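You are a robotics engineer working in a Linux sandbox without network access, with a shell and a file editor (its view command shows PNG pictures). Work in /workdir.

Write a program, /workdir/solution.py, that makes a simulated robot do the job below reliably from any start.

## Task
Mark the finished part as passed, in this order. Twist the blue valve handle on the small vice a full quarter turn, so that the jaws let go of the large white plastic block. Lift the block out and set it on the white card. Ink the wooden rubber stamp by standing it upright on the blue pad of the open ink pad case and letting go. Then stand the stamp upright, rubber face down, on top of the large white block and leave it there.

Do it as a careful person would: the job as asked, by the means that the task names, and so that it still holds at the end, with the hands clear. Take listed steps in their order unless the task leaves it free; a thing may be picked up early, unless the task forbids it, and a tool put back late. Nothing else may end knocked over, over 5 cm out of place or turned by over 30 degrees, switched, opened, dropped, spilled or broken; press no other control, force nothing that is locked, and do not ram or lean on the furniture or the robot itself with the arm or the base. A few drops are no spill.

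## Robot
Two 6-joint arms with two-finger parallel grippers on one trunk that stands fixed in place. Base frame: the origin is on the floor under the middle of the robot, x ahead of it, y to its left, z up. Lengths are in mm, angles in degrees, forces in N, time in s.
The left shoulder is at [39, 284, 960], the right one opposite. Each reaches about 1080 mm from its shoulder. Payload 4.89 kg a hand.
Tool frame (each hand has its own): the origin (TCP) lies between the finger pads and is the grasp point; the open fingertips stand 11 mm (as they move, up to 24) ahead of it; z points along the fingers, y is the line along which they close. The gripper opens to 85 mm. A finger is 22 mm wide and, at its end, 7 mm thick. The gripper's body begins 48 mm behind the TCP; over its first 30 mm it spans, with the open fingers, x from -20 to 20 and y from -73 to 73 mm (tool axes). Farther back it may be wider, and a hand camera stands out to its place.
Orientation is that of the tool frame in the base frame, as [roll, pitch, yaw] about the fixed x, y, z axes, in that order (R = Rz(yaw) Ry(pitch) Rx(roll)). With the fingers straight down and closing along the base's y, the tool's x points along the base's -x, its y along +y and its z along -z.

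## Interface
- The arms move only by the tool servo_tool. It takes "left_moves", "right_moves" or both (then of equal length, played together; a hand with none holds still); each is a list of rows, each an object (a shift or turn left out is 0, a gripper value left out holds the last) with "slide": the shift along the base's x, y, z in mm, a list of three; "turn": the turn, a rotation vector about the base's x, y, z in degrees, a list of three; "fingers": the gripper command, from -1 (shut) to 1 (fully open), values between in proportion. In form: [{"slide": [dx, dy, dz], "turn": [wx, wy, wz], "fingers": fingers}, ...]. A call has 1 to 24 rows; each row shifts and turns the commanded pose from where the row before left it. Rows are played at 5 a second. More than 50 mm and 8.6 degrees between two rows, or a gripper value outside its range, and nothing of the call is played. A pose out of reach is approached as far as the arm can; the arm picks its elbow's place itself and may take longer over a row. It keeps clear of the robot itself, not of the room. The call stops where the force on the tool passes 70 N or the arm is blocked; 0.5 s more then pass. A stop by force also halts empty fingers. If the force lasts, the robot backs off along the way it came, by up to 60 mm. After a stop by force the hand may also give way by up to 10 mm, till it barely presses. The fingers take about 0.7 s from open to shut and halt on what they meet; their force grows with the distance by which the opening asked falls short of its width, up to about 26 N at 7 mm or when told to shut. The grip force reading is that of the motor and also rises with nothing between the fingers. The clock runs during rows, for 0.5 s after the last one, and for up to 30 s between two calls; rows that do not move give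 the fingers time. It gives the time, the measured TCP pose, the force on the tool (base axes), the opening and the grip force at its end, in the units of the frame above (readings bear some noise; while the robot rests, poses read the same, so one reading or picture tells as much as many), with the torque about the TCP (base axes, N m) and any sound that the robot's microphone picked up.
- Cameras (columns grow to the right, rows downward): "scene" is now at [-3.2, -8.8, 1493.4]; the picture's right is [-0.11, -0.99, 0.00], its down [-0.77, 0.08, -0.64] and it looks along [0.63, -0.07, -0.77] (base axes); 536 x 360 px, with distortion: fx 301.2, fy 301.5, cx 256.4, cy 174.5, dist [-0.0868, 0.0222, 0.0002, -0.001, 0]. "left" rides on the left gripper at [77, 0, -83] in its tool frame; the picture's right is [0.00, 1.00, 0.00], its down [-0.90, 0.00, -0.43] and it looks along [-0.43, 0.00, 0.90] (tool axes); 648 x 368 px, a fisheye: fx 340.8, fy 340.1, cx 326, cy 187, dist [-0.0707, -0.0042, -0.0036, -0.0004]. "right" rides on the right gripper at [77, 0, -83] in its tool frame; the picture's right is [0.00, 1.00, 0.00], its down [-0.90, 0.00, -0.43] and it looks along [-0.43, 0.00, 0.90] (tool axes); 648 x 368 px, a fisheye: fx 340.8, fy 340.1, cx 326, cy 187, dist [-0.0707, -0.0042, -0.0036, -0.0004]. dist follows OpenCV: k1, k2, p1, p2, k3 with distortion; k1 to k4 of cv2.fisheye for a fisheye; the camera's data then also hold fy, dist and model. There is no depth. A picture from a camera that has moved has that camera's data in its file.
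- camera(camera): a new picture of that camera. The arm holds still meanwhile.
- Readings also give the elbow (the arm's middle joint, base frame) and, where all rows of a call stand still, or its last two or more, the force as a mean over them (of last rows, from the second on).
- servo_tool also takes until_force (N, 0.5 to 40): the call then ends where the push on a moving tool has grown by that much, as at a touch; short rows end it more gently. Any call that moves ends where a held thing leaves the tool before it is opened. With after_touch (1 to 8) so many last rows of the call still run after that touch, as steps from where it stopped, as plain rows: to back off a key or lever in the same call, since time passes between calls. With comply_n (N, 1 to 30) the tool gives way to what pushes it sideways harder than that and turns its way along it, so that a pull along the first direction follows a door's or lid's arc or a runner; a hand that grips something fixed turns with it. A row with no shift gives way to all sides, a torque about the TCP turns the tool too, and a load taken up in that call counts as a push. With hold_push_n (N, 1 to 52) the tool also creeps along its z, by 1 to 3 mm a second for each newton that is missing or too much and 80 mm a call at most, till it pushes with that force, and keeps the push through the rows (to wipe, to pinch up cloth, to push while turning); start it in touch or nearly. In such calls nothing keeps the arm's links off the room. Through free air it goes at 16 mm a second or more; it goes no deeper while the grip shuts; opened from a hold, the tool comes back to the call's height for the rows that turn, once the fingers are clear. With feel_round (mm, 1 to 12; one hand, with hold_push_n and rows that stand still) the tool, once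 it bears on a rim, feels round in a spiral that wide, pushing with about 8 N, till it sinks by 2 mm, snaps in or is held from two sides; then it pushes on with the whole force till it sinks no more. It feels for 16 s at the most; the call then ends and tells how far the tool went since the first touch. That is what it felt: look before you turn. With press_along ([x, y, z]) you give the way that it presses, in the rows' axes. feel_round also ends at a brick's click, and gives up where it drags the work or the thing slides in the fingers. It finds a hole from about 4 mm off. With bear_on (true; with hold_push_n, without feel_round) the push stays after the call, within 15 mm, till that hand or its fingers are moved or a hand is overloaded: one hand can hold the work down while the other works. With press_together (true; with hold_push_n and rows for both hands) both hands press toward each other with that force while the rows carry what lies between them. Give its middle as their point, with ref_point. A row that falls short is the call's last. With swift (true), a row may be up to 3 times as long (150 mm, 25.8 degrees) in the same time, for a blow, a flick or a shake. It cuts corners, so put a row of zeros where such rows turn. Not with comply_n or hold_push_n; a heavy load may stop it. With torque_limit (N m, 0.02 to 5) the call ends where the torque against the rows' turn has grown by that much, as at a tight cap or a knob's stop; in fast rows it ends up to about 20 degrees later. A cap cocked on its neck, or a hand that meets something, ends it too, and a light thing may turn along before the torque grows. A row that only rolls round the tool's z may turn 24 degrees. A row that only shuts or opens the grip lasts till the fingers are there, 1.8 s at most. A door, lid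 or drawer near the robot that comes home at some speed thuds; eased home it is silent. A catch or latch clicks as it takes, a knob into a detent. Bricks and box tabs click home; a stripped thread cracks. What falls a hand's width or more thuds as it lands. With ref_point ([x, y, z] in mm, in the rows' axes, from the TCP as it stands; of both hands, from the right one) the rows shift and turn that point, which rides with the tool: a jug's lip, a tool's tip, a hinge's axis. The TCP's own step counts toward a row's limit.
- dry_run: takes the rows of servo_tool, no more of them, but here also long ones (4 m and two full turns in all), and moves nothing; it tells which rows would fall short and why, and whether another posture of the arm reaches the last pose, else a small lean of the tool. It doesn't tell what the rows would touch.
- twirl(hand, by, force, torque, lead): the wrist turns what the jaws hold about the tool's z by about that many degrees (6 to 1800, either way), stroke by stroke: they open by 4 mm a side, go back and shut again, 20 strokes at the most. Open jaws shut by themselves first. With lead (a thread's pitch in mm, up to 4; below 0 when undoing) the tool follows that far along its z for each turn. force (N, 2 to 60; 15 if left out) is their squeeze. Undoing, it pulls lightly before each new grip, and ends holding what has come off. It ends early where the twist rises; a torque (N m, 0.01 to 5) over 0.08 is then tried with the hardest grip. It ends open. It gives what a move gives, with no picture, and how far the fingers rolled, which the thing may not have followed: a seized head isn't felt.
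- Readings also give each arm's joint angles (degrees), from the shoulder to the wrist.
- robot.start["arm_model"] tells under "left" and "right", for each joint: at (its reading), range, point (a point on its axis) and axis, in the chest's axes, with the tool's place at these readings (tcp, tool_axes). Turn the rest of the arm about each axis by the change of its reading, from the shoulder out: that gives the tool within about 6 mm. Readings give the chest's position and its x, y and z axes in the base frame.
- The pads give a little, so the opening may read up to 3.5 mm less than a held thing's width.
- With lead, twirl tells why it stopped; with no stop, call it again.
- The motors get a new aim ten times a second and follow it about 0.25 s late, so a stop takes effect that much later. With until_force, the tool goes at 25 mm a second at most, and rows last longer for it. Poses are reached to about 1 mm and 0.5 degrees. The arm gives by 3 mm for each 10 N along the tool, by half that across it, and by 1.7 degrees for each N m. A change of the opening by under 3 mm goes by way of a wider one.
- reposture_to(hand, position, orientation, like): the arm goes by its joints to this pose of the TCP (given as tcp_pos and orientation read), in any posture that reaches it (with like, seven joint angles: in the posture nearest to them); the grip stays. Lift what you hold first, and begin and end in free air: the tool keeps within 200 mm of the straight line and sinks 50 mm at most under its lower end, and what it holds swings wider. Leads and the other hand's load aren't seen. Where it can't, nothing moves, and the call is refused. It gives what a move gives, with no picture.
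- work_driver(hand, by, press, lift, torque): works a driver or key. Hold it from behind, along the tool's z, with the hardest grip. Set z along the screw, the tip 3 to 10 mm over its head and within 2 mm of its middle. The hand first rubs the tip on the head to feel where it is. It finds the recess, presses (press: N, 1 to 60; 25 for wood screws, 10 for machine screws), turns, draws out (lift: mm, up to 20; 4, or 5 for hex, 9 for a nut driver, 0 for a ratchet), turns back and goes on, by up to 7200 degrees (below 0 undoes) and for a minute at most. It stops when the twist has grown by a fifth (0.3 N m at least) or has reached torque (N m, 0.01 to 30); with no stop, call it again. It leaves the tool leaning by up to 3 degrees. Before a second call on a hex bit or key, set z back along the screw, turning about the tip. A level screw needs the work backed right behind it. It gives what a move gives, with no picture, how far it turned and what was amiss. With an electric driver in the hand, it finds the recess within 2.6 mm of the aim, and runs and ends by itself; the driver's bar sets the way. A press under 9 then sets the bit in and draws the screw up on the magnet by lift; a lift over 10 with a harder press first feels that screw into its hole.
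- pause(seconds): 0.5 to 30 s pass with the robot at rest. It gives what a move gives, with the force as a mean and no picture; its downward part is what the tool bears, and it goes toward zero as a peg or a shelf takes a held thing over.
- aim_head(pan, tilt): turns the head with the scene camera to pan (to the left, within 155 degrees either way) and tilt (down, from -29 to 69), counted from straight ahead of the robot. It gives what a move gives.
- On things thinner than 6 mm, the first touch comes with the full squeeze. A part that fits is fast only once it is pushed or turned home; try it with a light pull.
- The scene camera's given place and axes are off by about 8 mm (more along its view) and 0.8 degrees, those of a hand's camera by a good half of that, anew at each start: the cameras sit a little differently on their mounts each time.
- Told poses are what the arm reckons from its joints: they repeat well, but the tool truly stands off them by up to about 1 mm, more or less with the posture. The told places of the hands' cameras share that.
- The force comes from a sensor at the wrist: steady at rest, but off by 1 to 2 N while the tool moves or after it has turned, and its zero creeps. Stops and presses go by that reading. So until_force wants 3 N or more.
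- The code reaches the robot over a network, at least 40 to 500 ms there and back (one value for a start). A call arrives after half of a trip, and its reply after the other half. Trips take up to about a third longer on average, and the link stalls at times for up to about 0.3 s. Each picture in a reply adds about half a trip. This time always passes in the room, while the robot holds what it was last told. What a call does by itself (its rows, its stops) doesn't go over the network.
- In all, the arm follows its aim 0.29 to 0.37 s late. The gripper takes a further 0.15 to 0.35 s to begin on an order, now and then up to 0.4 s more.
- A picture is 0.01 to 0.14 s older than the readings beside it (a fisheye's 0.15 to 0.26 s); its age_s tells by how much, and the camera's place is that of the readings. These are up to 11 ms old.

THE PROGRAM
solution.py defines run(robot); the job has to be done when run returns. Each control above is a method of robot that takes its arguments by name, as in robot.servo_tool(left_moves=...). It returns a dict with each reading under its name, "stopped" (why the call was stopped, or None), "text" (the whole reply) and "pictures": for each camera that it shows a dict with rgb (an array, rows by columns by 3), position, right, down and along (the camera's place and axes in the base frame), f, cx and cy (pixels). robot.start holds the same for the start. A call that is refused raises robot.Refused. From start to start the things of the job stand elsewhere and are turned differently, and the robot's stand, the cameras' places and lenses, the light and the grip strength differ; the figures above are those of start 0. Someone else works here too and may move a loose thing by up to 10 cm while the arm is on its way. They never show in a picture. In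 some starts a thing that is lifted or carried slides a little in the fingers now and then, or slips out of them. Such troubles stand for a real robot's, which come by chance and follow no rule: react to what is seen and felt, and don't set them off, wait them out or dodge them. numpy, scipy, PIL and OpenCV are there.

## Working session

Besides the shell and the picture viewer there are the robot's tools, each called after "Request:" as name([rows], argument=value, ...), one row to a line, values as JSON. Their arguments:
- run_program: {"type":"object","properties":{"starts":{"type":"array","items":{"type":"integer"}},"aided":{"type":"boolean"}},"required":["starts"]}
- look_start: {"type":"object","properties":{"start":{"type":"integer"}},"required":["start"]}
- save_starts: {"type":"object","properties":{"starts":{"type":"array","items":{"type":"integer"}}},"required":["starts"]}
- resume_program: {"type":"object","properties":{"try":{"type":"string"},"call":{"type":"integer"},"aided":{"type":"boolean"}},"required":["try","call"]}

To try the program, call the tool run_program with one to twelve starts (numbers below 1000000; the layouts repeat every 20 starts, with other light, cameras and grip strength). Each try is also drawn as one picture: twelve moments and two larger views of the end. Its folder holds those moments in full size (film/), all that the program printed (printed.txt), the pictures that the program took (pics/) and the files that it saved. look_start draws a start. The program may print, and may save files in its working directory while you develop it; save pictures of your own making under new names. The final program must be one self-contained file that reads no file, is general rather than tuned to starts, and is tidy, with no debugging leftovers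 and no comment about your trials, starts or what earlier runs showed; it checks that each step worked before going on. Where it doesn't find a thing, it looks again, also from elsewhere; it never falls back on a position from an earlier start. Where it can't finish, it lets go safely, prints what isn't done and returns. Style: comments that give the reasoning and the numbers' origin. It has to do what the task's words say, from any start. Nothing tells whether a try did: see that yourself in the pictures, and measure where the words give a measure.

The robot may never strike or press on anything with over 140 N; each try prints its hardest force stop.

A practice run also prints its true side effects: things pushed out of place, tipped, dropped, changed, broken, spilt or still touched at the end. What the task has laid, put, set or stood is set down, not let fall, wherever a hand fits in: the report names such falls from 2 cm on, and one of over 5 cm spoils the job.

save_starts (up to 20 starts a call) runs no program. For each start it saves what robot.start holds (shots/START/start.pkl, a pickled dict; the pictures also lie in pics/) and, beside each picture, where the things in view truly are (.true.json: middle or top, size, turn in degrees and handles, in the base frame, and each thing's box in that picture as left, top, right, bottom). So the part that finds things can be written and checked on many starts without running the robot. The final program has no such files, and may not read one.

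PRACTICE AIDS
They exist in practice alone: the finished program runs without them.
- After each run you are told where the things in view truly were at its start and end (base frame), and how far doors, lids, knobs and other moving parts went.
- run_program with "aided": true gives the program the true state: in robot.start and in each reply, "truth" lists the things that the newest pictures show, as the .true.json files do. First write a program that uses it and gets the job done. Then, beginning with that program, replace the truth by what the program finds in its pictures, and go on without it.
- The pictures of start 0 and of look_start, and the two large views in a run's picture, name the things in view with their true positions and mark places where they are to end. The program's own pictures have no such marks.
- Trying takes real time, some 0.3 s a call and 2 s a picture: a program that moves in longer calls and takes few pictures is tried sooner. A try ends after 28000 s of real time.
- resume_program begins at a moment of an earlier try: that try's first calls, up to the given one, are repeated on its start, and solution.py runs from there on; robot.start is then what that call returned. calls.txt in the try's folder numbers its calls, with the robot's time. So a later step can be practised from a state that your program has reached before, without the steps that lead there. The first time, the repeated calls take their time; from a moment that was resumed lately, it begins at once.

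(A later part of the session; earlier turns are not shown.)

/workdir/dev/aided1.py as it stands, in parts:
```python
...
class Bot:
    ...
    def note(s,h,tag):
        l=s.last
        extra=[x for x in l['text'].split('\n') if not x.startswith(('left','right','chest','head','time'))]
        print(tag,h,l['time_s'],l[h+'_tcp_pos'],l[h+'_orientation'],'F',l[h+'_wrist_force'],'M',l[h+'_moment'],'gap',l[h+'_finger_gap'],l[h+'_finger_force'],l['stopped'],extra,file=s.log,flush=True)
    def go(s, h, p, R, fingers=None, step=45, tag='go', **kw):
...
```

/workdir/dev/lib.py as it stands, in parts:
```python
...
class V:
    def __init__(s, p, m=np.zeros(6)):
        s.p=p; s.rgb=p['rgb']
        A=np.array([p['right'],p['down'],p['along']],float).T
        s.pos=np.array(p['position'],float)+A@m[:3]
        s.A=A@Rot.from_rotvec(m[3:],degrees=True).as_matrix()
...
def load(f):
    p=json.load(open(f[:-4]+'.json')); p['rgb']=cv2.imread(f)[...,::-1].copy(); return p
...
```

View /workdir/dev/m.png

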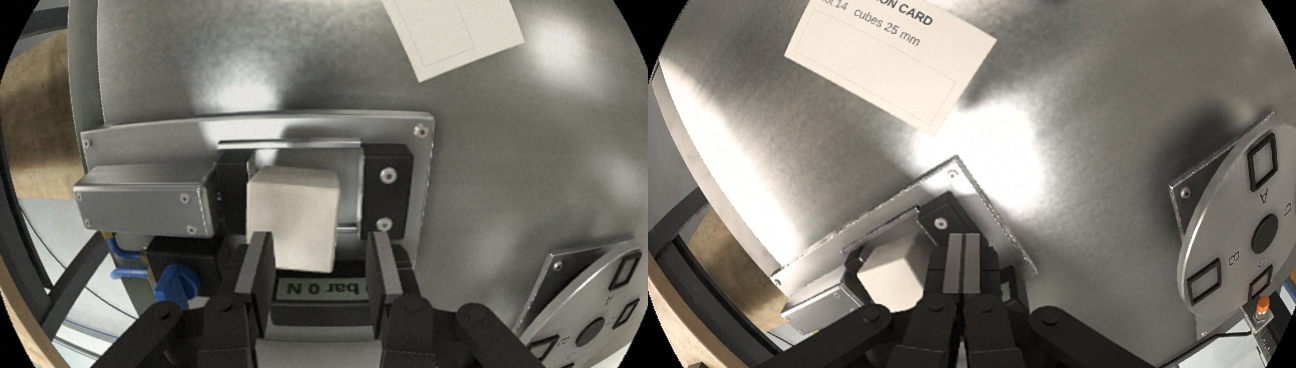

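```bash
cd /workdir && cat > dev/core.py <<'EOF'
import cv2
import numpy as np
from scipy.spatial.transform import Rotation as Rot

UP = np.array([0.0, 0.0, 1.0])

def turn(axis, degrees):
    return Rot.from_euler(axis, degrees, degrees=True).as_matrix()

def unit(v):
    return v / (np.linalg.norm(v, axis=-1, keepdims=True) + 1e-12)

class Pose:
    def __init__(self, p, R=np.eye(3)):
        self.p, self.R = np.array(p, float), np.array(R, float)
    def __call__(self, points):
        return np.asarray(points, float) @ self.R.T + self.p
    def __mul__(self, other):
        return Pose(self(other.p), self.R @ other.R)
    def inv(self):
        return Pose(-self.p @ self.R, self.R.T)
    def moved(self, shift, spin=(0, 0, 0)):
        return Pose(self.p + shift, Rot.from_rotvec(spin, degrees=True).as_matrix() @ self.R)
    @property
    def yaw(self):
        return np.degrees(np.arctan2(self.R[1, 0], self.R[0, 0]))
    @property
    def tilt(self):
        return np.degrees(np.arccos(np.clip(self.R[2, 2], -1, 1)))

def box(x, y, z):
    return np.array([[a, b, c] for a in x for b in y for c in z], float)

def lathe(profile):
    a = np.radians(np.arange(0, 360, 15))
    return np.vstack([np.c_[r * np.cos(a), r * np.sin(a), np.full(len(a), z)] for z, r in profile])

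def fingertip(gap):
    return 24.0 - 57.0 + np.sqrt(57.0 ** 2 - (gap / 2 - 6.0) ** 2)

class View:
    def __init__(self, picture, mount=Pose([0, 0, 0])):
        self.pic = picture
        axes = Rot.from_matrix(np.array([picture[k] for k in ("right", "down", "along")]).T).as_matrix()
        self.told = Pose(picture["position"], axes)
        self.eye = self.told * mount
        self.K = np.array([[picture["f"], 0, picture["cx"]], [0, picture.get("fy", picture["f"]), picture["cy"]], [0, 0, 1.0]])
        self.fisheye = picture.get("model") == "fisheye"
        self.dist = np.array(picture.get("dist", np.zeros(5)), float)
        rgb = cv2.GaussianBlur(np.asarray(picture["rgb"], np.float32), (0, 0), 0.8)
        some = rgb[::4, ::4].reshape(-1, 3)
        some = some[(some.min(1) > 40) & (some.max(1) < 235)]
        rgb = rgb / np.median(some / some.mean(1, keepdims=True), axis=0)
        self.rgb = rgb
        r, g, b = rgb.transpose(2, 0, 1)
        self.grey = (r + g + b) / 3
        self.warm = r - b
        self.free = np.zeros(r.shape, np.uint8)
        self.free[3:-3, 3:-3] = 1
    def project(self, points):
        x, y, z = self.eye.inv()(points).T
        k = self.dist
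        if self.fisheye:
            r = np.hypot(x, y) + 1e-9
            t = np.minimum(np.arctan2(r, z), 1.5)
            gain = t * np.polyval([*k[::-1], 1], t * t) / r
            u, v = x * gain, y * gain
        else:
            x, y = x / np.maximum(z, 1), y / np.maximum(z, 1)
            rr = x * x + y * y
            gain = np.polyval([k[4], k[1], k[0], 1], rr)
            u = x * gain + 2 * k[2] * x * y + k[3] * (rr + 2 * x * x)
            v = y * gain + 2 * k[3] * x * y + k[2] * (rr + 2 * y * y)
        return np.stack([u, v], -1) * self.K.diagonal()[:2] + self.K[:2, 2]
    def rays(self, pixels):
        lens = cv2.fisheye if self.fisheye else cv2
        flat = lens.undistortPoints(np.array(pixels, float).reshape(-1, 1, 2), self.K, self.dist)[:, 0]
        return unit(np.c_[flat, np.ones(len(flat))] @ self.eye.R.T)
    def on_level(self, pixels, z):
        rays = self.rays(pixels)
        return self.eye.p + rays * (z - self.eye.p[2]) / np.minimum(rays[:, 2:], -1e-3)
    def cover(self, parts, pose):
        mask = np.zeros(self.free.shape, np.uint8)
        for part in parts:
            points = outline([part], pose, self)[0]
            if len(points) > 2:
                cv2.fillPoly(mask, [np.round(self.project(points) * 8).astype(np.int32)], 1, shift=3)
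        return mask
    def hide(self, parts, pose):
        self.free[cv2.dilate(self.cover(parts, pose), np.ones((9, 9))) > 0] = 0

def sample(image, pixels, how=cv2.INTER_LINEAR):
    pixels = np.asarray(pixels, np.float32)
    return cv2.remap(image, pixels.reshape(len(pixels), -1, 2), None, how).reshape(pixels.shape[:-1])

def outline(parts, pose, view, spacing=4.0, inner=False):
    """points, tangents (3D)"""
    world = [pose(part) for part in parts]
    ahead = unit(np.vstack(world).mean(0) - view.eye.p)
    across = unit(np.cross(view.eye.R[:, 1], ahead))
    frame = np.array([across, np.cross(ahead, across), ahead]).T
    def flat(points):
        q = (points - view.eye.p) @ frame
        return q[:, :2] / np.maximum(q[:, 2:], 1.0) * view.K[0, 0]
    hulls = [w[cv2.convexHull(flat(w).astype(np.float32), returnPoints=False)[:, 0]] for w in world]
    hulls = [np.vstack([h, h[:1]]) for h in hulls]
    points, tangents = [], []
    for hull in hulls:
        run = np.r_[0, np.cumsum(np.linalg.norm(np.diff(flat(hull), axis=0), axis=1))]
        at = np.arange(spacing / 2, run[-1], spacing)
        p = np.stack([np.interp(at, run, c) for c in hull.T], -1)
        t = unit(np.diff(hull, axis=0))[np.searchsorted(run, at) - 1]
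        keep = np.ones(len(p), bool)
        for other in hulls:
            if other is not hull and not inner:
                edge = unit(np.diff(flat(other), axis=0))
                off = flat(p)[:, None] - flat(other)[:-1]
                keep &= (edge[:, 0] * off[..., 1] - edge[:, 1] * off[..., 0]).min(1) < -2
        points.append(p[keep]); tangents.append(t[keep])
    return np.vstack(points), np.vstack(tangents)

def edge_offsets(view, image, points, tangents, reach, floor, signed=True, half=3):
    """For each outline point: outward normal, px offset to the picture's edge, weight, visible."""
    at = view.project(points)
    along = unit(view.project(points + 0.1 * tangents) - at)
    out = along[:, ::-1] * [1, -1]
    steps = np.arange(-reach - 2, reach + 3)
    grid = at[:, None, None] + out[:, None, None] * steps[:, None, None] + along[:, None, None] * np.arange(-half, half + 1)[:, None]
    profile = sample(image, grid).mean(2)
    drop = (profile[:, :-2] - profile[:, 2:]) / 2
    drop = drop if signed else abs(drop)
    a, b, c = drop[:, :-2], drop[:, 1:-1], drop[:, 2:]
    strength = np.where((b > a) & (b >= c) & (b > floor), b / (abs(b) + 3 * floor), 0)
    best = (strength * np.exp(-0.5 * (steps[2:-2] / reach) ** 2)).argmax(1)
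    a, b, c, strength = (m[np.arange(len(at)), best] for m in (a, b, c, strength))
    offset = best - reach + np.clip((c - a) / (2 * (2 * b - a - c) + 1e-6), -0.5, 0.5)
    visible = sample(view.free, at, cv2.INTER_NEAREST) > 0
    return at, out, offset, strength * visible, visible

def refine(shape, pose, views, slack, image, floor, reaches=(8, 5, 3, 3), signed=True, half=3, inner=False):
    """slack: 6 sigmas (mm, deg) round the first guess"""
    slack = np.array(slack, float)
    total = np.zeros(6)
    for reach in reaches:
        rows, offsets, weights, seen, count = [], [], [], 0, 0
        for view in views:
            parts = shape(pose, view) if callable(shape) else shape
            points, tangents = outline(parts, pose, view, inner=inner)
            if not len(points): continue
            at, out, offset, weight, visible = edge_offsets(view, image(view), points, tangents, reach, floor, signed, half)
            motions = [*np.eye(3), *(np.cross(axis, points - pose.p) * np.radians(1) for axis in np.eye(3))]
            rows.append(np.stack([((view.project(points + 0.1 * m) - at) * out).sum(1) / 0.1 for m in motions], -1))
            offsets.append(offset); weights.append(weight); seen += visible.sum(); count += len(at)
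        if seen < 8: return pose, 0.0, 0.0
        J, offset, weight = np.vstack(rows) * slack, np.concatenate(offsets), np.concatenate(weights)
        step = np.zeros(6)
        for scale in np.geomspace(reach, 0.25 * reach, 6):
            w = weight / (1 + ((offset - J @ step) / scale) ** 2) ** 2
            step = np.linalg.solve((J.T * w) @ J + np.eye(6), (J.T * w) @ offset - total)
        total += step
        pose = pose.moved(*(step * slack).reshape(2, 3))
    support = ((abs(offset - J @ step) < 1.5) & (weight > 0)).sum() / seen
    return pose, support, seen / count

def hand_parts(gap):
    tip = fingertip(gap)
    parts = []
    for side in (-1, 1):
        y = gap / 2
        parts.append(box((-12, 12), (side * y, side * (y + 15)), (tip - 45, tip)))
        parts.append(np.vstack([box((-20, 20), (side * y, side * (y + 34)), (tip - 39,)), box((-20, 20), (0, side * 73), (-60,))]))
    return parts
EOF
cat > dev/data.py <<'EOF'
import pickle,glob,numpy as np
from core import *
def tool(s):
    h=s['cam']; return Pose(s['read'][h+'_tcp_pos'],Rot.from_euler('xyz',s['read'][h+'_orientation'],degrees=True).as_matrix())
def truth(s,n):
    for t in s['truth']:
        if n in t['name'] and (n!='pad' or 'top' in t) and (n!='block' or 'large' in t['name']): return t
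def runs(pat='runs/00[34]_*'):
    for d in sorted(glob.glob(pat)): yield d.split('start')[-1],pickle.load(open(d+'/shots.pkl','rb'))
def crop(view,pts,k=3,size=None,col=(0,0,255)):
    uv=view.project(pts); c=(uv.min(0)+uv.max(0))/2; w,h=size or (140,140)
    M=np.array([[k,0,-k*(c[0]-w/2)],[0,k,-k*(c[1]-h/2)]])
    im=cv2.warpAffine(np.ascontiguousarray(view.pic['rgb'][...,::-1]),M,(int(w*k),int(h*k)),flags=cv2.INTER_CUBIC)
    for u in uv@M[:,:2].T+M[:,2]: cv2.circle(im,(int(round(u[0])),int(round(u[1]))),1,col,-1)
    return im
def sheet(ims,cols,f='dev/m.png'):
    ims=list(ims)
    while len(ims)%cols: ims.append(np.zeros_like(ims[0]))
    cv2.imwrite(f,np.vstack([np.hstack(ims[i:i+cols]) for i in range(0,len(ims),cols)]))
np.set_printoptions(precision=2,suppress=True,linewidth=160)
EOF
cat > dev/truecal.py <<'EOF'
# true mount per run and hand from the pad + card + block with true poses
from data import *
from scipy.optimize import least_squares
PAD=[box((-48,48),(-29,29),(0,))]; CARD=[box((-63.5,63.5),(-38,38),(0,))]; TOP=[box((-19.7,19.7),(-19.7,19.7),(19.7,))]
out={}
for name,S in runs():
    for h in ('left','right'):
        m=np.zeros(8)
        SS=[s for s in S if s['cam']==h]
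        VV=[View(s['pic']) for s in SS]
        for reach in (14,8,4,3):
            mount=Pose([0,0,0]).moved(m[:3],m[3:6]); obs=[]
            for s,v in zip(SS,VV):
                v.eye=v.told*mount
                if reach==14: v.hide(hand_parts(s['read'][h+'_finger_gap']),tool(s))
                for n,shape in (('pad',PAD),('card',CARD)):
                    t=truth(s,n)
                    if not t: continue
                    po=Pose(t.get('top',t.get('centre')),turn('z',t['yaw']))
                    P,T=outline(shape,po,v,6)
                    if len(P)<5: continue
                    at,o,off,w,vis=edge_offsets(v,-v.warm if n=='pad' else v.grey,P,T,reach,8 if n=='pad' else 4,n=='pad')
                    k=w>0
                    if k.sum(): obs.append((v,po,po.inv()(P[k]),at[k]+o[k]*off[k,None],o[k],n))
            def res(m):
                r=[]
                for v,po,P,uv,o,n in obs:
                    v.eye=v.told*Pose([0,0,0]).moved(m[:3],m[3:6])
                    if n=='pad': P=P*[1+m[6]/48,1+m[7]/29,1]
                    r.append(((v.project(po(P))-uv)*o).sum(1))
                return np.concatenate(r)
            f=least_squares(res,m,loss='cauchy',f_scale=reach/4); m=f.x
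        out[name,h]=m[:6]
        print(name,h,m,np.median(abs(f.fun)).round(2))
pickle.dump(out,open('dev/truecal.pkl','wb'))
EOF
time python3 dev/truecal.py
```

```text
8 left [ 3.7   1.29 -2.6  -0.04 -0.35  0.21  1.19  2.05] 0.36
8 right [ 1.78  3.53 -0.01  0.09  0.32  0.24  1.67  2.12] 0.23
0 left [-4.84 -5.65 -5.84  0.15  0.03  0.23  1.4   2.01] 0.32
0 right [ 0.77  1.91  3.93 -0.24 -0.31  0.34  1.99  2.38] 0.33
1 left [ 2.84 -1.84  1.17  0.3   0.66 -0.29  1.5   1.68] 0.34
1 right [-2.11 -3.43  3.98 -0.32  0.36  0.23  3.08  3.02] 0.23
10 left [-2.93  2.38  3.12  0.1   0.44  0.61  1.48  1.78] 0.34
10 right [-1.14 -2.6  -1.16 -0.85 -0.02 -0.15  2.95  1.81] 0.22
11 left [-2.99  1.35  6.27 -0.31  1.41  0.41  1.42  1.58] 0.56
11 right [ 3.61  0.72 -1.12 -0.36  0.28  0.17  1.99  2.51] 0.21
12 left [-2.54 -3.31  1.78  0.26 -0.04 -0.25  1.51  1.88] 0.4
12 right [ 0.19 -2.82  3.5  -0.24  0.29  0.12  2.3   2.17] 0.22
13 left [ 2.08 -1.22 -8.01  0.31  0.27 -0.01  1.55  1.78] 0.39
13 right [ 3.37  5.63 -5.63  1.2   0.49  0.12  1.64  2.04] 0.4
3 left [ 2.91  3.05 -9.45  0.15  0.14  0.05  1.9   1.95] 0.36
3 right [  0.61   0.67 -13.39  -0.19   0.09   0.28   0.     0.  ] 0.15
4 left [ 2.34 -0.11  2.18  0.08  0.09 -0.18  1.51  1.67] 0.5
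4 right [ 2.92  0.58 -5.56  0.   -0.02 -0.13  2.85  2.08] 0.41
5 left [-1.1   2.46 -1.18 -0.33  0.32 -0.42  1.1   1.52] 0.45
5 right [-0.4  -2.12 -4.32 -0.25  0.11  0.56  1.59  1.95] 0.31
6 left [ 4.18 -0.24 -8.4   0.62 -0.53  0.14  1.49  1.65] 0.41
6 right [ 2.24 -1.74 -4.   -0.16 -0.14 -0.01  1.79  2.31] 0.4
7 left [-6.02  1.7  -3.08 -0.17  0.33  0.58  1.53  1.75] 0.38
7 right [-0.61  4.01  1.96 -0.59  0.73 -0.03  1.72  2.17] 0.25
9 left [  0.93   0.55 -10.49  -0.17   0.07  -0.33   1.22   0.03] 0.25
9 right [ -1.38  -0.89 -10.85   0.14   0.07  -0.37   2.55   4.52] 0.14
real	0m8.356s
user	0m7.926s
sys	0m0.543s
```

```bash
cd /workdir && cat > dev/fcal.py <<'EOF'
from data import *
from scipy.optimize import least_squares
TC=pickle.load(open('dev/truecal.pkl','rb'))
def faces(d):
    y,tip,hw,L=d[:4]
    return [box((-hw,hw),(s*y,),(tip-L,tip)) for s in (-1,1)]
D=[42.6,10.8,11,37.5]
ims=[];E=[]
for name,S in runs():
    for h in ('left','right'):
        SS=[s for s in S if s['cam']==h and s['read'][h+'_finger_gap']>84.9][:2]
        m=TC[name,h]; true=Pose([0,0,0]).moved(m[:3],m[3:6])
        pic=dict(SS[0]['pic']); pic['rgb']=np.max([s['pic']['rgb'] for s in SS],0)
        v=View(pic); rel=v.told.inv()*tool(SS[0])
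        shape=[rel(p) for p in faces(D)]
        lg=-40*np.log(v.grey+10)
        best=None
        for dx in (-4,0,4):
          for dy in (-4,0,4):
            po,sup,seen=refine(shape,v.told*Pose([dx,dy,0]),[v],[4,4,8,.3,.3,.3],lambda v:lg,1.2,reaches=(10,8,5,3,3),inner=True)
            if best is None or sup>best[1]: best=(po,sup)
        po,sup=best
        mount=po.inv()*v.told
        ims.append(crop(v,outline(shape,po,v,inner=True)[0],1.1,(360,140)))
        # error at work points
        T=tool(SS[0]); e=[]
        for q in ([0,0,20],[0,0,110],[70,0,110],[0,60,110]):
            P=T([q]); v.eye=v.told*true; uv=v.project(P); v.eye=v.told*mount
            e.append((T.inv()(v.on_level(uv,P[0,2]))-q)[0,:2])
        E.append(np.r_[mount.p-m[:3],np.ravel(e)])
        print(name,h,round(sup,2),mount.p-m[:3],Rot.from_matrix(mount.R).as_rotvec(degrees=True)-m[3:6],np.ravel(e).round(1))
print(np.mean(E,0),np.std(E,0))
sheet(ims[:12],4)
EOF
time python3 dev/fcal.py
```

```text
8 left 0.71 [-1.42  1.29  3.03] [ 0.01  0.28 -0.04] [-0.9 -0.7 -1.6 -0.4 -2.4 -0.6 -1.5 -1. ]
8 right 0.75 [-0.3   1.03  2.36] [-0.04 -0.42 -0.06] [-0.9 -1.2 -1.4 -1.8 -2.  -1.7 -1.4 -2.4]
0 left 0.76 [1.08 1.08 2.1 ] [-0.09  0.02 -0.31] [-1.   1.2 -1.6  1.1 -2.1  0.7 -1.3  0.6]
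0 right 0.68 [-0.57  0.49  1.31] [ 0.17  0.36 -0.31] [ 0.2  0.3  0.   0.6 -0.4  0.1  0.4  0.3]
1 left 0.63 [0.02 0.21 3.29] [-0.2  -0.54  0.25] [ 0.  -1.2 -1.2 -1.8 -2.1 -1.2 -1.5 -2.7]
1 right 0.61 [0.42 2.02 1.54] [ 0.3  -0.34 -0.08] [-1.2 -0.3 -1.1 -0.8 -1.5 -0.7 -1.1 -1.2]
10 left 0.62 [0.71 0.3  2.83] [-0.04 -0.32 -0.39] [ 0.2  0.1 -0.7 -0.6 -1.6 -0.8 -0.3 -1.5]
10 right 0.63 [0.73 1.39 1.44] [ 0.74 -0.1   0.17] [ 0.8  0.4  1.3  0.4  0.7  0.7  1.1 -0.1]
11 left 0.65 [5.01 2.93 3.06] [ 0.32 -1.27 -0.25] [-2.   2.4 -2.2  0.5 -2.9  0.9 -2.  -0.5]
11 right 0.74 [0.74 2.32 1.31] [ 0.38 -0.37 -0.06] [-1.5 -0.  -1.1 -0.6 -1.4 -0.5 -1.1 -0.9]
12 left 0.63 [-0.25  0.6   2.43] [-0.15 -0.08  0.13] [-0.5 -0.5 -1.4 -0.5 -2.  -0.3 -1.5 -1.1]
12 right 0.76 [1.83 1.53 1.9 ] [ 0.24 -0.47 -0.08] [-0.7  0.9 -0.8  0.2 -1.4  0.3 -0.8 -0.4]
13 left 0.63 [0.7  0.12 3.36] [-0.27 -0.32  0.03] [-0.1  0.  -1.4 -0.4 -2.3 -0.2 -1.5 -1.3]
13 right 0.74 [ 1.14 -1.56  1.71] [-1.08 -0.54  0.1 ] [-0.8 -0.1 -2.8 -0.8 -3.  -0.4 -2.9 -1.2]
3 left 0.75 [-1.07 -1.2   3.32] [-0.18 -0.14 -0.  ] [ 1.6 -1.3  0.3 -1.5 -0.8 -1.5  0.3 -2.5]
3 right 0.73 [0.13 1.9  2.37] [ 0.18 -0.18 -0.13] [-1.3 -0.2 -1.5 -0.6 -2.  -0.6 -1.3 -1.1]
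4 left 0.75 [-0.67  0.13  1.81] [-0.04 -0.06  0.25] [ 0.2 -0.9 -0.4 -0.8 -1.  -0.5 -0.7 -1.2]
4 right 0.75 [-0.04  1.69  2.34] [ 0.04 -0.05  0.24] [-1.4 -0.2 -1.8 -0.1 -2.3  0.2 -2.1 -0.5]
5 left 0.8 [0.31 1.14 2.44] [ 0.28 -0.33  0.46] [-0.1 -0.6 -0.3 -0.7 -1.1 -0.1 -0.9 -1.4]
5 right 0.61 [0.13 2.1  2.4 ] [ 0.21 -0.21 -0.5 ] [-1.4 -0.1 -1.6 -0.8 -2.2 -1.2 -1.1 -1.4]
6 left 0.6 [-1.54 -2.15  2.47] [-0.6   0.43 -0.19] [ 1.4 -0.4 -0.3  0.1 -1.1 -0.3 -0.  -0.5]
6 right 0.61 [-0.05  1.49  1.78] [0.14 0.04 0.04] [-1.   0.  -1.2  0.1 -1.6  0.1 -1.2 -0.2]
7 left 0.75 [1.73 1.16 4.19] [ 0.12 -0.42 -0.69] [-0.1  0.9 -1.  -0.1 -2.3 -0.6 -0.3 -1.4]
7 right 0.68 [1.73 1.69 2.19] [ 0.57 -0.81 -0.01] [-0.1  0.   0.2 -1.1 -0.5 -0.7  0.1 -2. ]
9 left 0.76 [1.09 1.31 3.25] [ 0.15 -0.14  0.4 ] [-0.4  0.6 -1.   0.7 -1.9  1.2 -1.5 -0.1]
9 right 0.7 [-0.09  0.93  2.5 ] [-0.11 -0.15  0.36] [-0.9 -0.6 -1.6 -0.6 -2.2 -0.1 -2.  -1.1]
[ 0.44  0.92  2.41 -0.46 -0.05 -1.01 -0.4  -1.67 -0.3  -1.01 -1.03] [1.27 1.15 0.71 0.85 0.8  0.84 0.72 0.8  0.69 0.88 0.81]
real	0m2.351s
user	0m2.382s
sys	0m0.111s
```

View /workdir/dev/m.png

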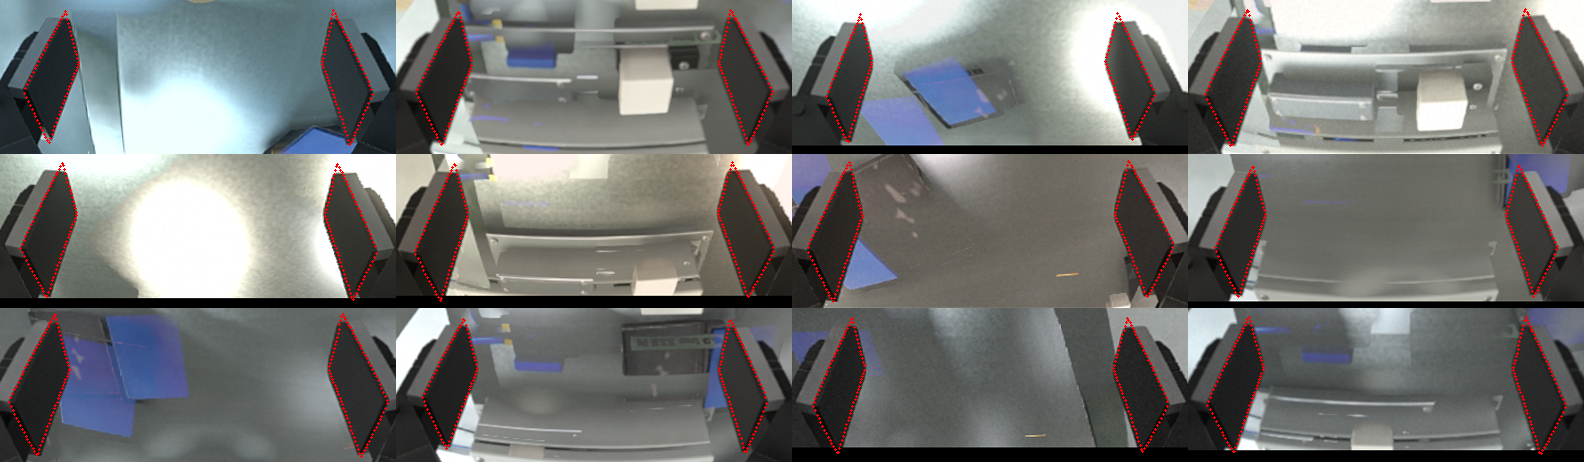

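```bash
cd /workdir && cat >> dev/core.py <<'EOF'

FINGER_FACES = [np.array([[sx * x, side * 43.3, z] for sx in (-1, 1) for x, z in ((11, -26.5), (11, 7), (10, 10), (7, 11))]) for side in (-1, 1)]

def find_mount(pictures, tool):
    picture = dict(pictures[-1], rgb=np.max([p["rgb"] for p in pictures], axis=0))
    view = View(picture)
    faces = [(view.told.inv() * tool)(face) for face in FINGER_FACES]
    dark = -40 * np.log(view.grey + 10)
    fits = [refine(faces, view.told * Pose([dx, dy, 0]), [view], [4, 4, 8, .3, .3, .3], lambda v: dark, 1.2, (10, 8, 5, 3, 3))
            for dx in (-5, 0, 5) for dy in (-5, 0, 5)]
    pose, support, _ = max(fits, key=lambda f: f[1])
    return pose.inv() * view.told, support
EOF
cat >> dev/data.py <<'EOF'
def views(pat='runs/00[34]_*'):
    for name,S in runs(pat):
        M={}
        for h in ('left','right'):
            SS=[s for s in S if s['cam']==h and s['read'][h+'_finger_gap']>84.9][:2]
            M[h]=find_mount([s['pic'] for s in SS],tool(SS[-1]))[0]
        M['scene']=Pose([0,0,0])
        for s in S:
            s['v']=View(s['pic'],M[s['cam']]); s['run']=name
            if s['cam']!='scene': s['v'].hide(hand_parts(s['read'][s['cam']+'_finger_gap']),tool(s))
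        yield name,S
EOF
cat > dev/t1.py <<'EOF'
from data import *
TC=pickle.load(open('dev/truecal.pkl','rb'));E=[];sups=[]
for name,S in runs():
    for h in ('left','right'):
        rel=np.array([(tool(s).inv()*View(s['pic']).told).p for s in S if s['cam']==h])
        if name in '018': print(rel.mean(0),rel.std(0))
        SS=[s for s in S if s['cam']==h and s['read'][h+'_finger_gap']>84.9][:2]
        m=TC[name,h]; true=Pose([0,0,0]).moved(m[:3],m[3:6])
        mount,sup=find_mount([s['pic'] for s in SS],tool(SS[-1])); sups.append(sup)
        T=tool(SS[0]); e=[]; v=View(SS[0]['pic'])
        for q in ([0,0,20],[0,0,110],[70,0,110],[0,60,110]):
            P=T([q]); v.eye=v.told*true; uv=v.project(P); v.eye=v.told*mount
            e.append((T.inv()(v.on_level(uv,P[0,2]))-q)[0,:2])
        E.append(np.r_[mount.p-m[:3],np.ravel(e)])
print(np.mean(E,0),np.std(E,0),min(sups))
STAMP=[box((-31,31),(-16,16),(3,21)),lathe([(21,8),(38,7)]),lathe([(38,7),(54,13.8),(59,15.4),(63,15.6),(68,14),(73,10),(78,1)])]
VALVE=[box((-16,16),(-4,4),(8,30)),lathe([(0,12),(8,12)])]
ims=[]
ps=[__import__('lib').load(f'runs/002_start2/pics/{n}.png') for n in ('021_left','023_left','026_left','029_left','002_right','007_right','016_right','019_right')]
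nom=Pose([76.7,0,-83.3],np.array([[0,1,0],[-.9026,0,-.4305],[-.4305,0,.9026]]).T)
for grp,shape,po in ((ps[:4],STAMP,Pose([532,166,830],turn('z',80))),(ps[4:],VALVE,Pose([800,-195,866],turn('z',90)))):
    mount,_=find_mount(grp[:2],View(grp[1]).told*nom.inv())
    for p in grp[1:]:
        v=View(p,mount); ims.append(crop(v,outline(shape,po,v)[0],3 if shape is STAMP else 5.1,(170,170) if shape is STAMP else (100.1,100.1)))
sheet(ims,3)
EOF
python3 dev/t1.py
```

```text
[ 76.76   0.56 -83.5 ] [0.96 0.42 0.33]
[ 76.65   0.21 -82.93] [0.27 0.18 0.23]
[ 76.3    0.7  -83.46] [0.57 0.37 0.26]
[ 76.73   0.06 -83.09] [0.19 0.23 0.32]
[ 75.95  -0.49 -83.38] [0.28 0.35 0.22]
[ 76.75  -0.05 -83.14] [0.4  0.25 0.33]
[ 1.09  1.2   3.05 -0.62  0.61 -1.33  0.21 -2.14  0.28 -1.28 -0.57] [1.88 1.69 3.1  1.17 1.82 1.64 1.8  2.32 1.62 1.54 1.53] 0.5106382978723404
```

View /workdir/dev/m.png

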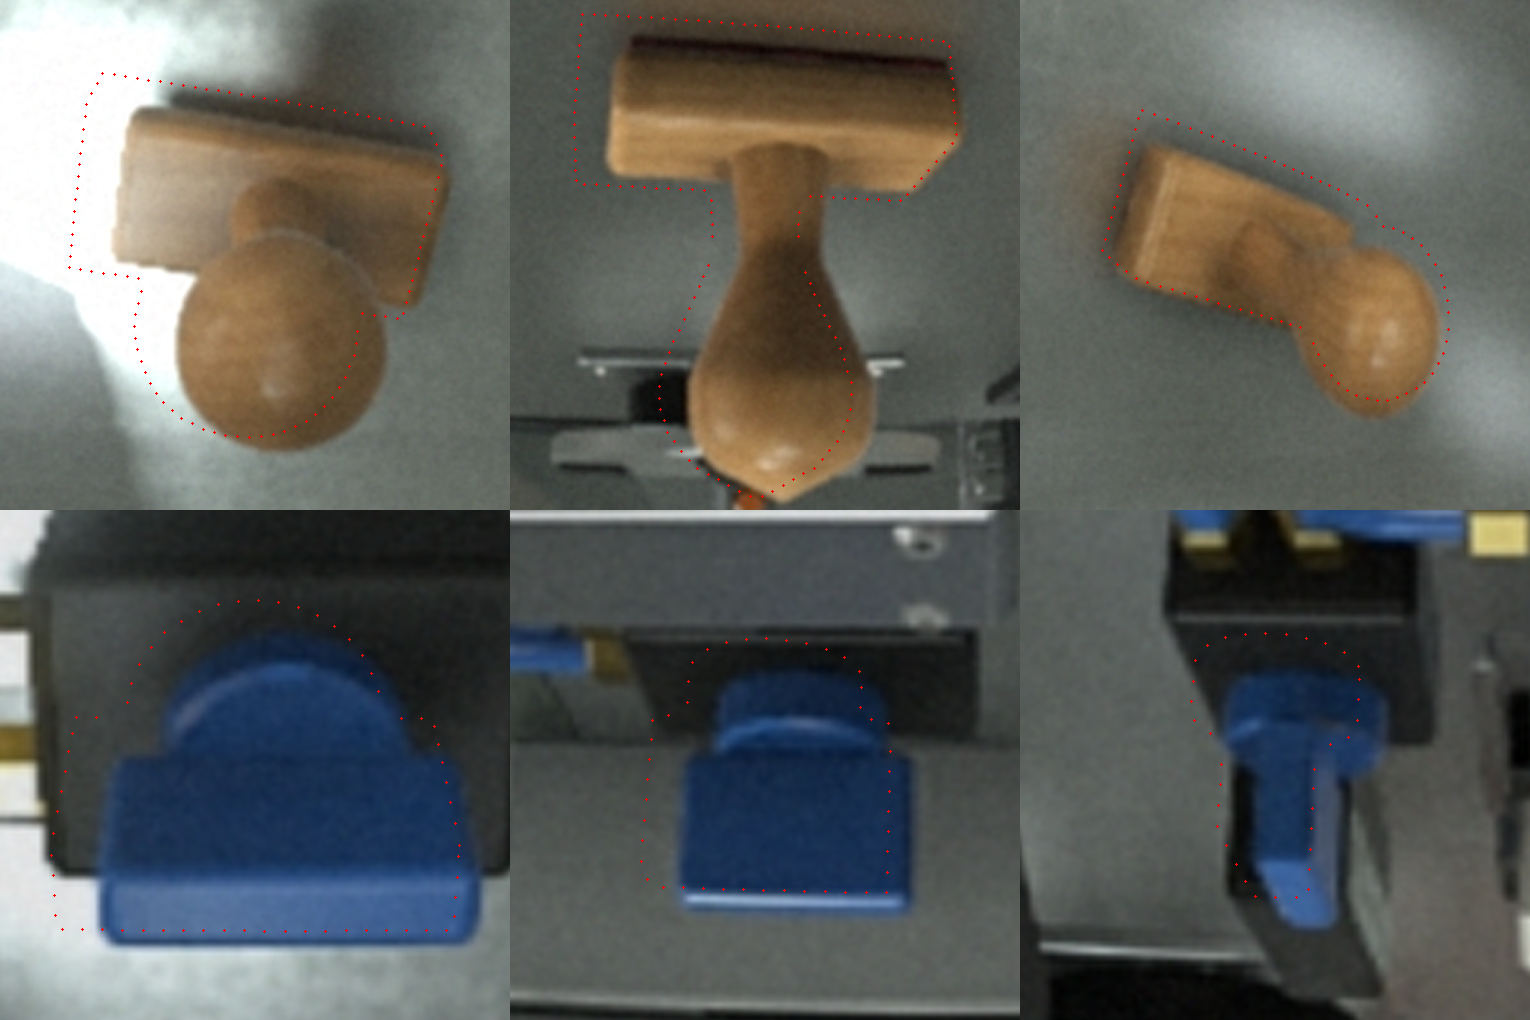

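```bash
cd /workdir && cat > dev/t2.py <<'EOF'
from data import *
import lib
ps=[lib.load(f'runs/002_start2/pics/{n}.png') for n in ('021_left','023_left')]
nom=Pose([76.7,0,-83.3],np.array([[0,1,0],[-.9026,0,-.4305],[-.4305,0,.9026]]).T)
T=View(ps[1]).told*nom.inv()
mount,sup=find_mount(ps,T); print(mount.p,sup)
v=View(ps[1],mount)
P,Tn=outline(FINGER_FACES,T,v)
at,o,off,w,vis=edge_offsets(v,-40*np.log(v.grey+10),P,Tn,5,1.2)
print(off.round(1),w.round(1))
sheet([crop(v,P,4,(360,140))],1)
EOF
python3 dev/t2.py
```

```text
[2.81 3.29 9.3 ] 0.53125
[-4.7 -5.4 -5.5 -5.5 -5.4 -5.  -4.7 -5.5 -5.4 -4.9 -4.7 -5.3 -5.1 -5.5 -4.5 -3.2 -0.6  2.2  5.  -4.5  1.  -4.8 -5.5 -4.5 -4.8 -4.5 -4.5 -4.5 -5.5 -4.9 -4.5
 -4.5 -4.5 -4.5 -4.5 -4.7 -4.6  4.9  3.  -4.7 -0.5 -0.1 -0.1 -0.   0.1  0.2  0.1  0.1  0.1  0.2  0.2  0.3  0.5  1.   0.8 -0.6 -1.6 -2.8 -3.5 -4.3 -5.5 -4.5
 -4.5 -2.   2.7 -4.5 -4.5 -3.5 -3.3 -3.  -4.5 -4.6 -5.5 -5.5 -4.5 -5.5 -4.5 -4.5 -4.8 -4.5 -0.3 -0.3 -0.3  0.1  0.2  0.1  0.1  0.1  0.1  0.1  0.1 -0.2 -0.2
 -0.4 -1.  -5.  -0.3 -0.4 -0.1 -0.1 -0.1 -0.1 -0.1 -0.2 -0.2 -0.2 -0.1 -0.1 -0.1 -0.  -0.1 -0.1 -0.1 -0.1 -0.  -0.  -0.  -0.1 -0.3 -0.5 -0.9 -1.3 -1.2 -1.4
 -1.4 -1.5 -1.5 -1.5 -1.5 -1.6 -1.7 -2.2 -5.2 -5.5 -5.5 -4.5 -1.2 -0.7 -0.5 -0.4 -0.3 -0.2 -0.2 -0.2 -0.2 -0.1 -0.1 -0.1 -0.1 -0.1 -0.  -0.1 -0.1 -0.1  0.
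  0.  -0.1 -0.1  0.  -0.3] [0.  0.  0.  0.  0.  0.  0.  0.  0.  0.  0.  0.  0.  0.  0.  0.5 0.6 0.6 0.5 0.  0.3 0.  0.  0.  0.  0.  0.  0.  0.  0.  0.  0.  0.  0.  0.  0.  0.  0.3 0.4
 0.  0.6 0.8 0.8 0.8 0.8 0.8 0.8 0.8 0.7 0.7 0.7 0.7 0.6 0.5 0.6 0.7 0.7 0.7 0.6 0.4 0.  0.  0.  0.3 0.4 0.  0.  0.5 0.4 0.4 0.  0.  0.  0.  0.  0.  0.  0.
 0.  0.  0.7 0.7 0.6 0.6 0.6 0.6 0.7 0.7 0.7 0.6 0.5 0.6 0.7 0.7 0.5 0.  0.5 0.7 0.7 0.7 0.7 0.7 0.7 0.7 0.7 0.7 0.7 0.7 0.7 0.7 0.7 0.7 0.7 0.7 0.7 0.7 0.7
 0.7 0.7 0.7 0.7 0.7 0.7 0.7 0.7 0.7 0.7 0.7 0.7 0.7 0.7 0.6 0.4 0.  0.  0.  0.4 0.6 0.7 0.7 0.7 0.7 0.7 0.7 0.7 0.7 0.7 0.7 0.7 0.7 0.7 0.7 0.7 0.7 0.7 0.7
 0.7 0.7 0.7 0.7]
```

View /workdir/dev/m.png

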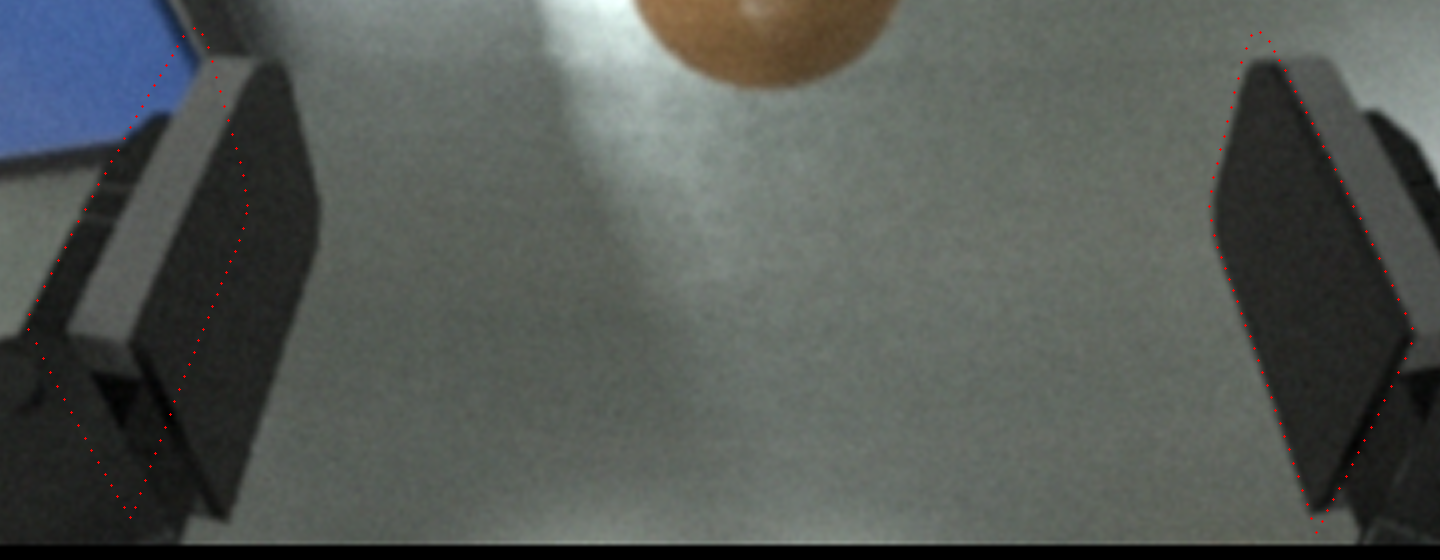

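```bash
cd /workdir && python3 - <<'EOF'
s=open('dev/core.py').read()
s=s[:s.index('FINGER_FACES =')]+'''FINGER_FACES = [box((-11, 11), (side * 42.6,), (-26, 10)) for side in (-1, 1)]

def find_mount(pictures, tool, FINGER_FACES=FINGER_FACES):
    view = View(dict(pictures[-1], rgb=np.max([p["rgb"] for p in pictures], axis=0)))
    dark = -40 * np.log(view.grey + 30)
    points, tangents = outline(FINGER_FACES, tool, view, 8)
    out = unit(view.project(points + 0.1 * tangents) - view.project(points))[:, ::-1] * [1, -1]
    shifts = box(np.arange(-12, 13), np.arange(-12, 13), np.arange(-22, 23, 2)) @ view.told.R.T
    at = view.project((shifts[:, None] + points).reshape(-1, 3)).reshape(len(shifts), -1, 2)
    contrast = np.clip(sample(dark, at - 3 * out) - sample(dark, at + 3 * out), -15, 15).mean(1)
    faces = [(view.told.inv() * tool)(face) for face in FINGER_FACES]
    pose, support, _ = refine(faces, view.told.moved(shifts[contrast.argmax()]), [view], [4, 4, 8, .1, .1, .3], lambda v: dark, 0.8, (4, 3, 3))
    return pose.inv() * view.told, support
'''
open('dev/core.py','w').write(s)
EOF
cat > dev/t3.py <<'EOF'
from data import *
from scipy.optimize import least_squares
TC=pickle.load(open('dev/truecal.pkl','rb'));V=[];dm=[]
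for name,S in runs():
    for h in ('left','right'):
        SS=[s for s in S if s['cam']==h and s['read'][h+'_finger_gap']>84.9][:2]
        mount,sup=find_mount([s['pic'] for s in SS],tool(SS[-1]))
        v=View(dict(SS[-1]['pic'],rgb=np.max([s['pic']['rgb'] for s in SS],0)),mount); m=TC[name,h]
        V.append((v,tool(SS[-1]))); dm.append(np.r_[m[:3]-mount.p,m[3:]-Rot.from_matrix(mount.R).as_rotvec(degrees=True),sup])
dm=np.array(dm);print(dm.mean(0),dm.std(0),dm[:,-1].min()); d=dm.mean(0)
ims=[]
for side in (-1,1):
    X,Z=np.meshgrid(np.arange(-20,20,.1),np.arange(20,-35,-.1)); acc=0
    for v,T in V:
        e=v.eye; v.eye=e*Pose([0,0,0]).moved(d[:3],d[3:6])
        uv=v.project(T(np.c_[X.ravel(),np.full(X.size,side*42.6),Z.ravel()])).reshape(*X.shape,2); v.eye=e
        acc=acc+sample(v.grey,uv)/len(V)
    im=cv2.cvtColor(np.clip(acc*1.8,0,255).astype(np.uint8),cv2.COLOR_GRAY2BGR)
    for x in range(0,400,50): im[::4,x]=(0,0,255)
    for z in range(0,550,50): im[z,::4]=(0,0,255)
    ims.append(im)
sheet(ims,2)
EOF
python3 dev/t3.py
```

```text
[-0.6  -0.84 -3.28 -0.03  0.23  0.01  0.58] [1.28 1.29 0.87 0.39 0.38 0.27 0.07] 0.4827586206896552
```

View /workdir/dev/m.png

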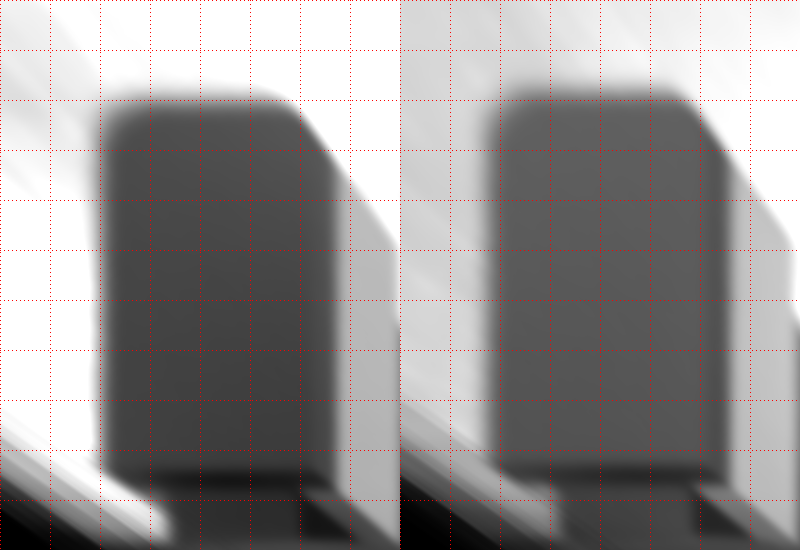

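```bash
cd /workdir && python3 - <<'EOF'
s=open('dev/core.py').read()
s=s.replace("FINGER_FACES = [box((-11, 11), (side * 42.6,), (-26, 10)) for side in (-1, 1)]","FINGER_FACES = [np.array([[x, y, z] for x, z in ((-10.4, -28.3), (13.1, -28.3), (13.1, 4), (8.5, 10.2), (-8, 10.2), (-10.4, 8))]) for y in (-42.6, 42.6)]")
open('dev/core.py','w').write(s)
s=open('dev/t1.py').read()
s=s.replace("VALVE=[box((-16,16),(-4,4),(8,30)),lathe([(0,12),(8,12)])]","VALVE=[box((-15,15),(-4,4),(8,30)),lathe([(0,11),(8,11)])]")
s=s.replace("        if name in '018': print(rel.mean(0),rel.std(0))\n","").replace("3 if shape is STAMP else 5.1,(170,170) if shape is STAMP else (100.1,100.1)","2.5 if shape is STAMP else 4.25,(170,170) if shape is STAMP else (100.1,100.1)")
open('dev/t1.py','w').write(s)
EOF
python3 dev/t1.py
```

```text
[ 0.41 -0.01  0.25  0.14  0.16  0.09 -0.13  0.   -0.19  0.22 -0.27] [1.29 1.31 0.87 1.07 0.77 1.07 0.73 1.04 0.71 1.07 0.85] 0.9057971014492754
```

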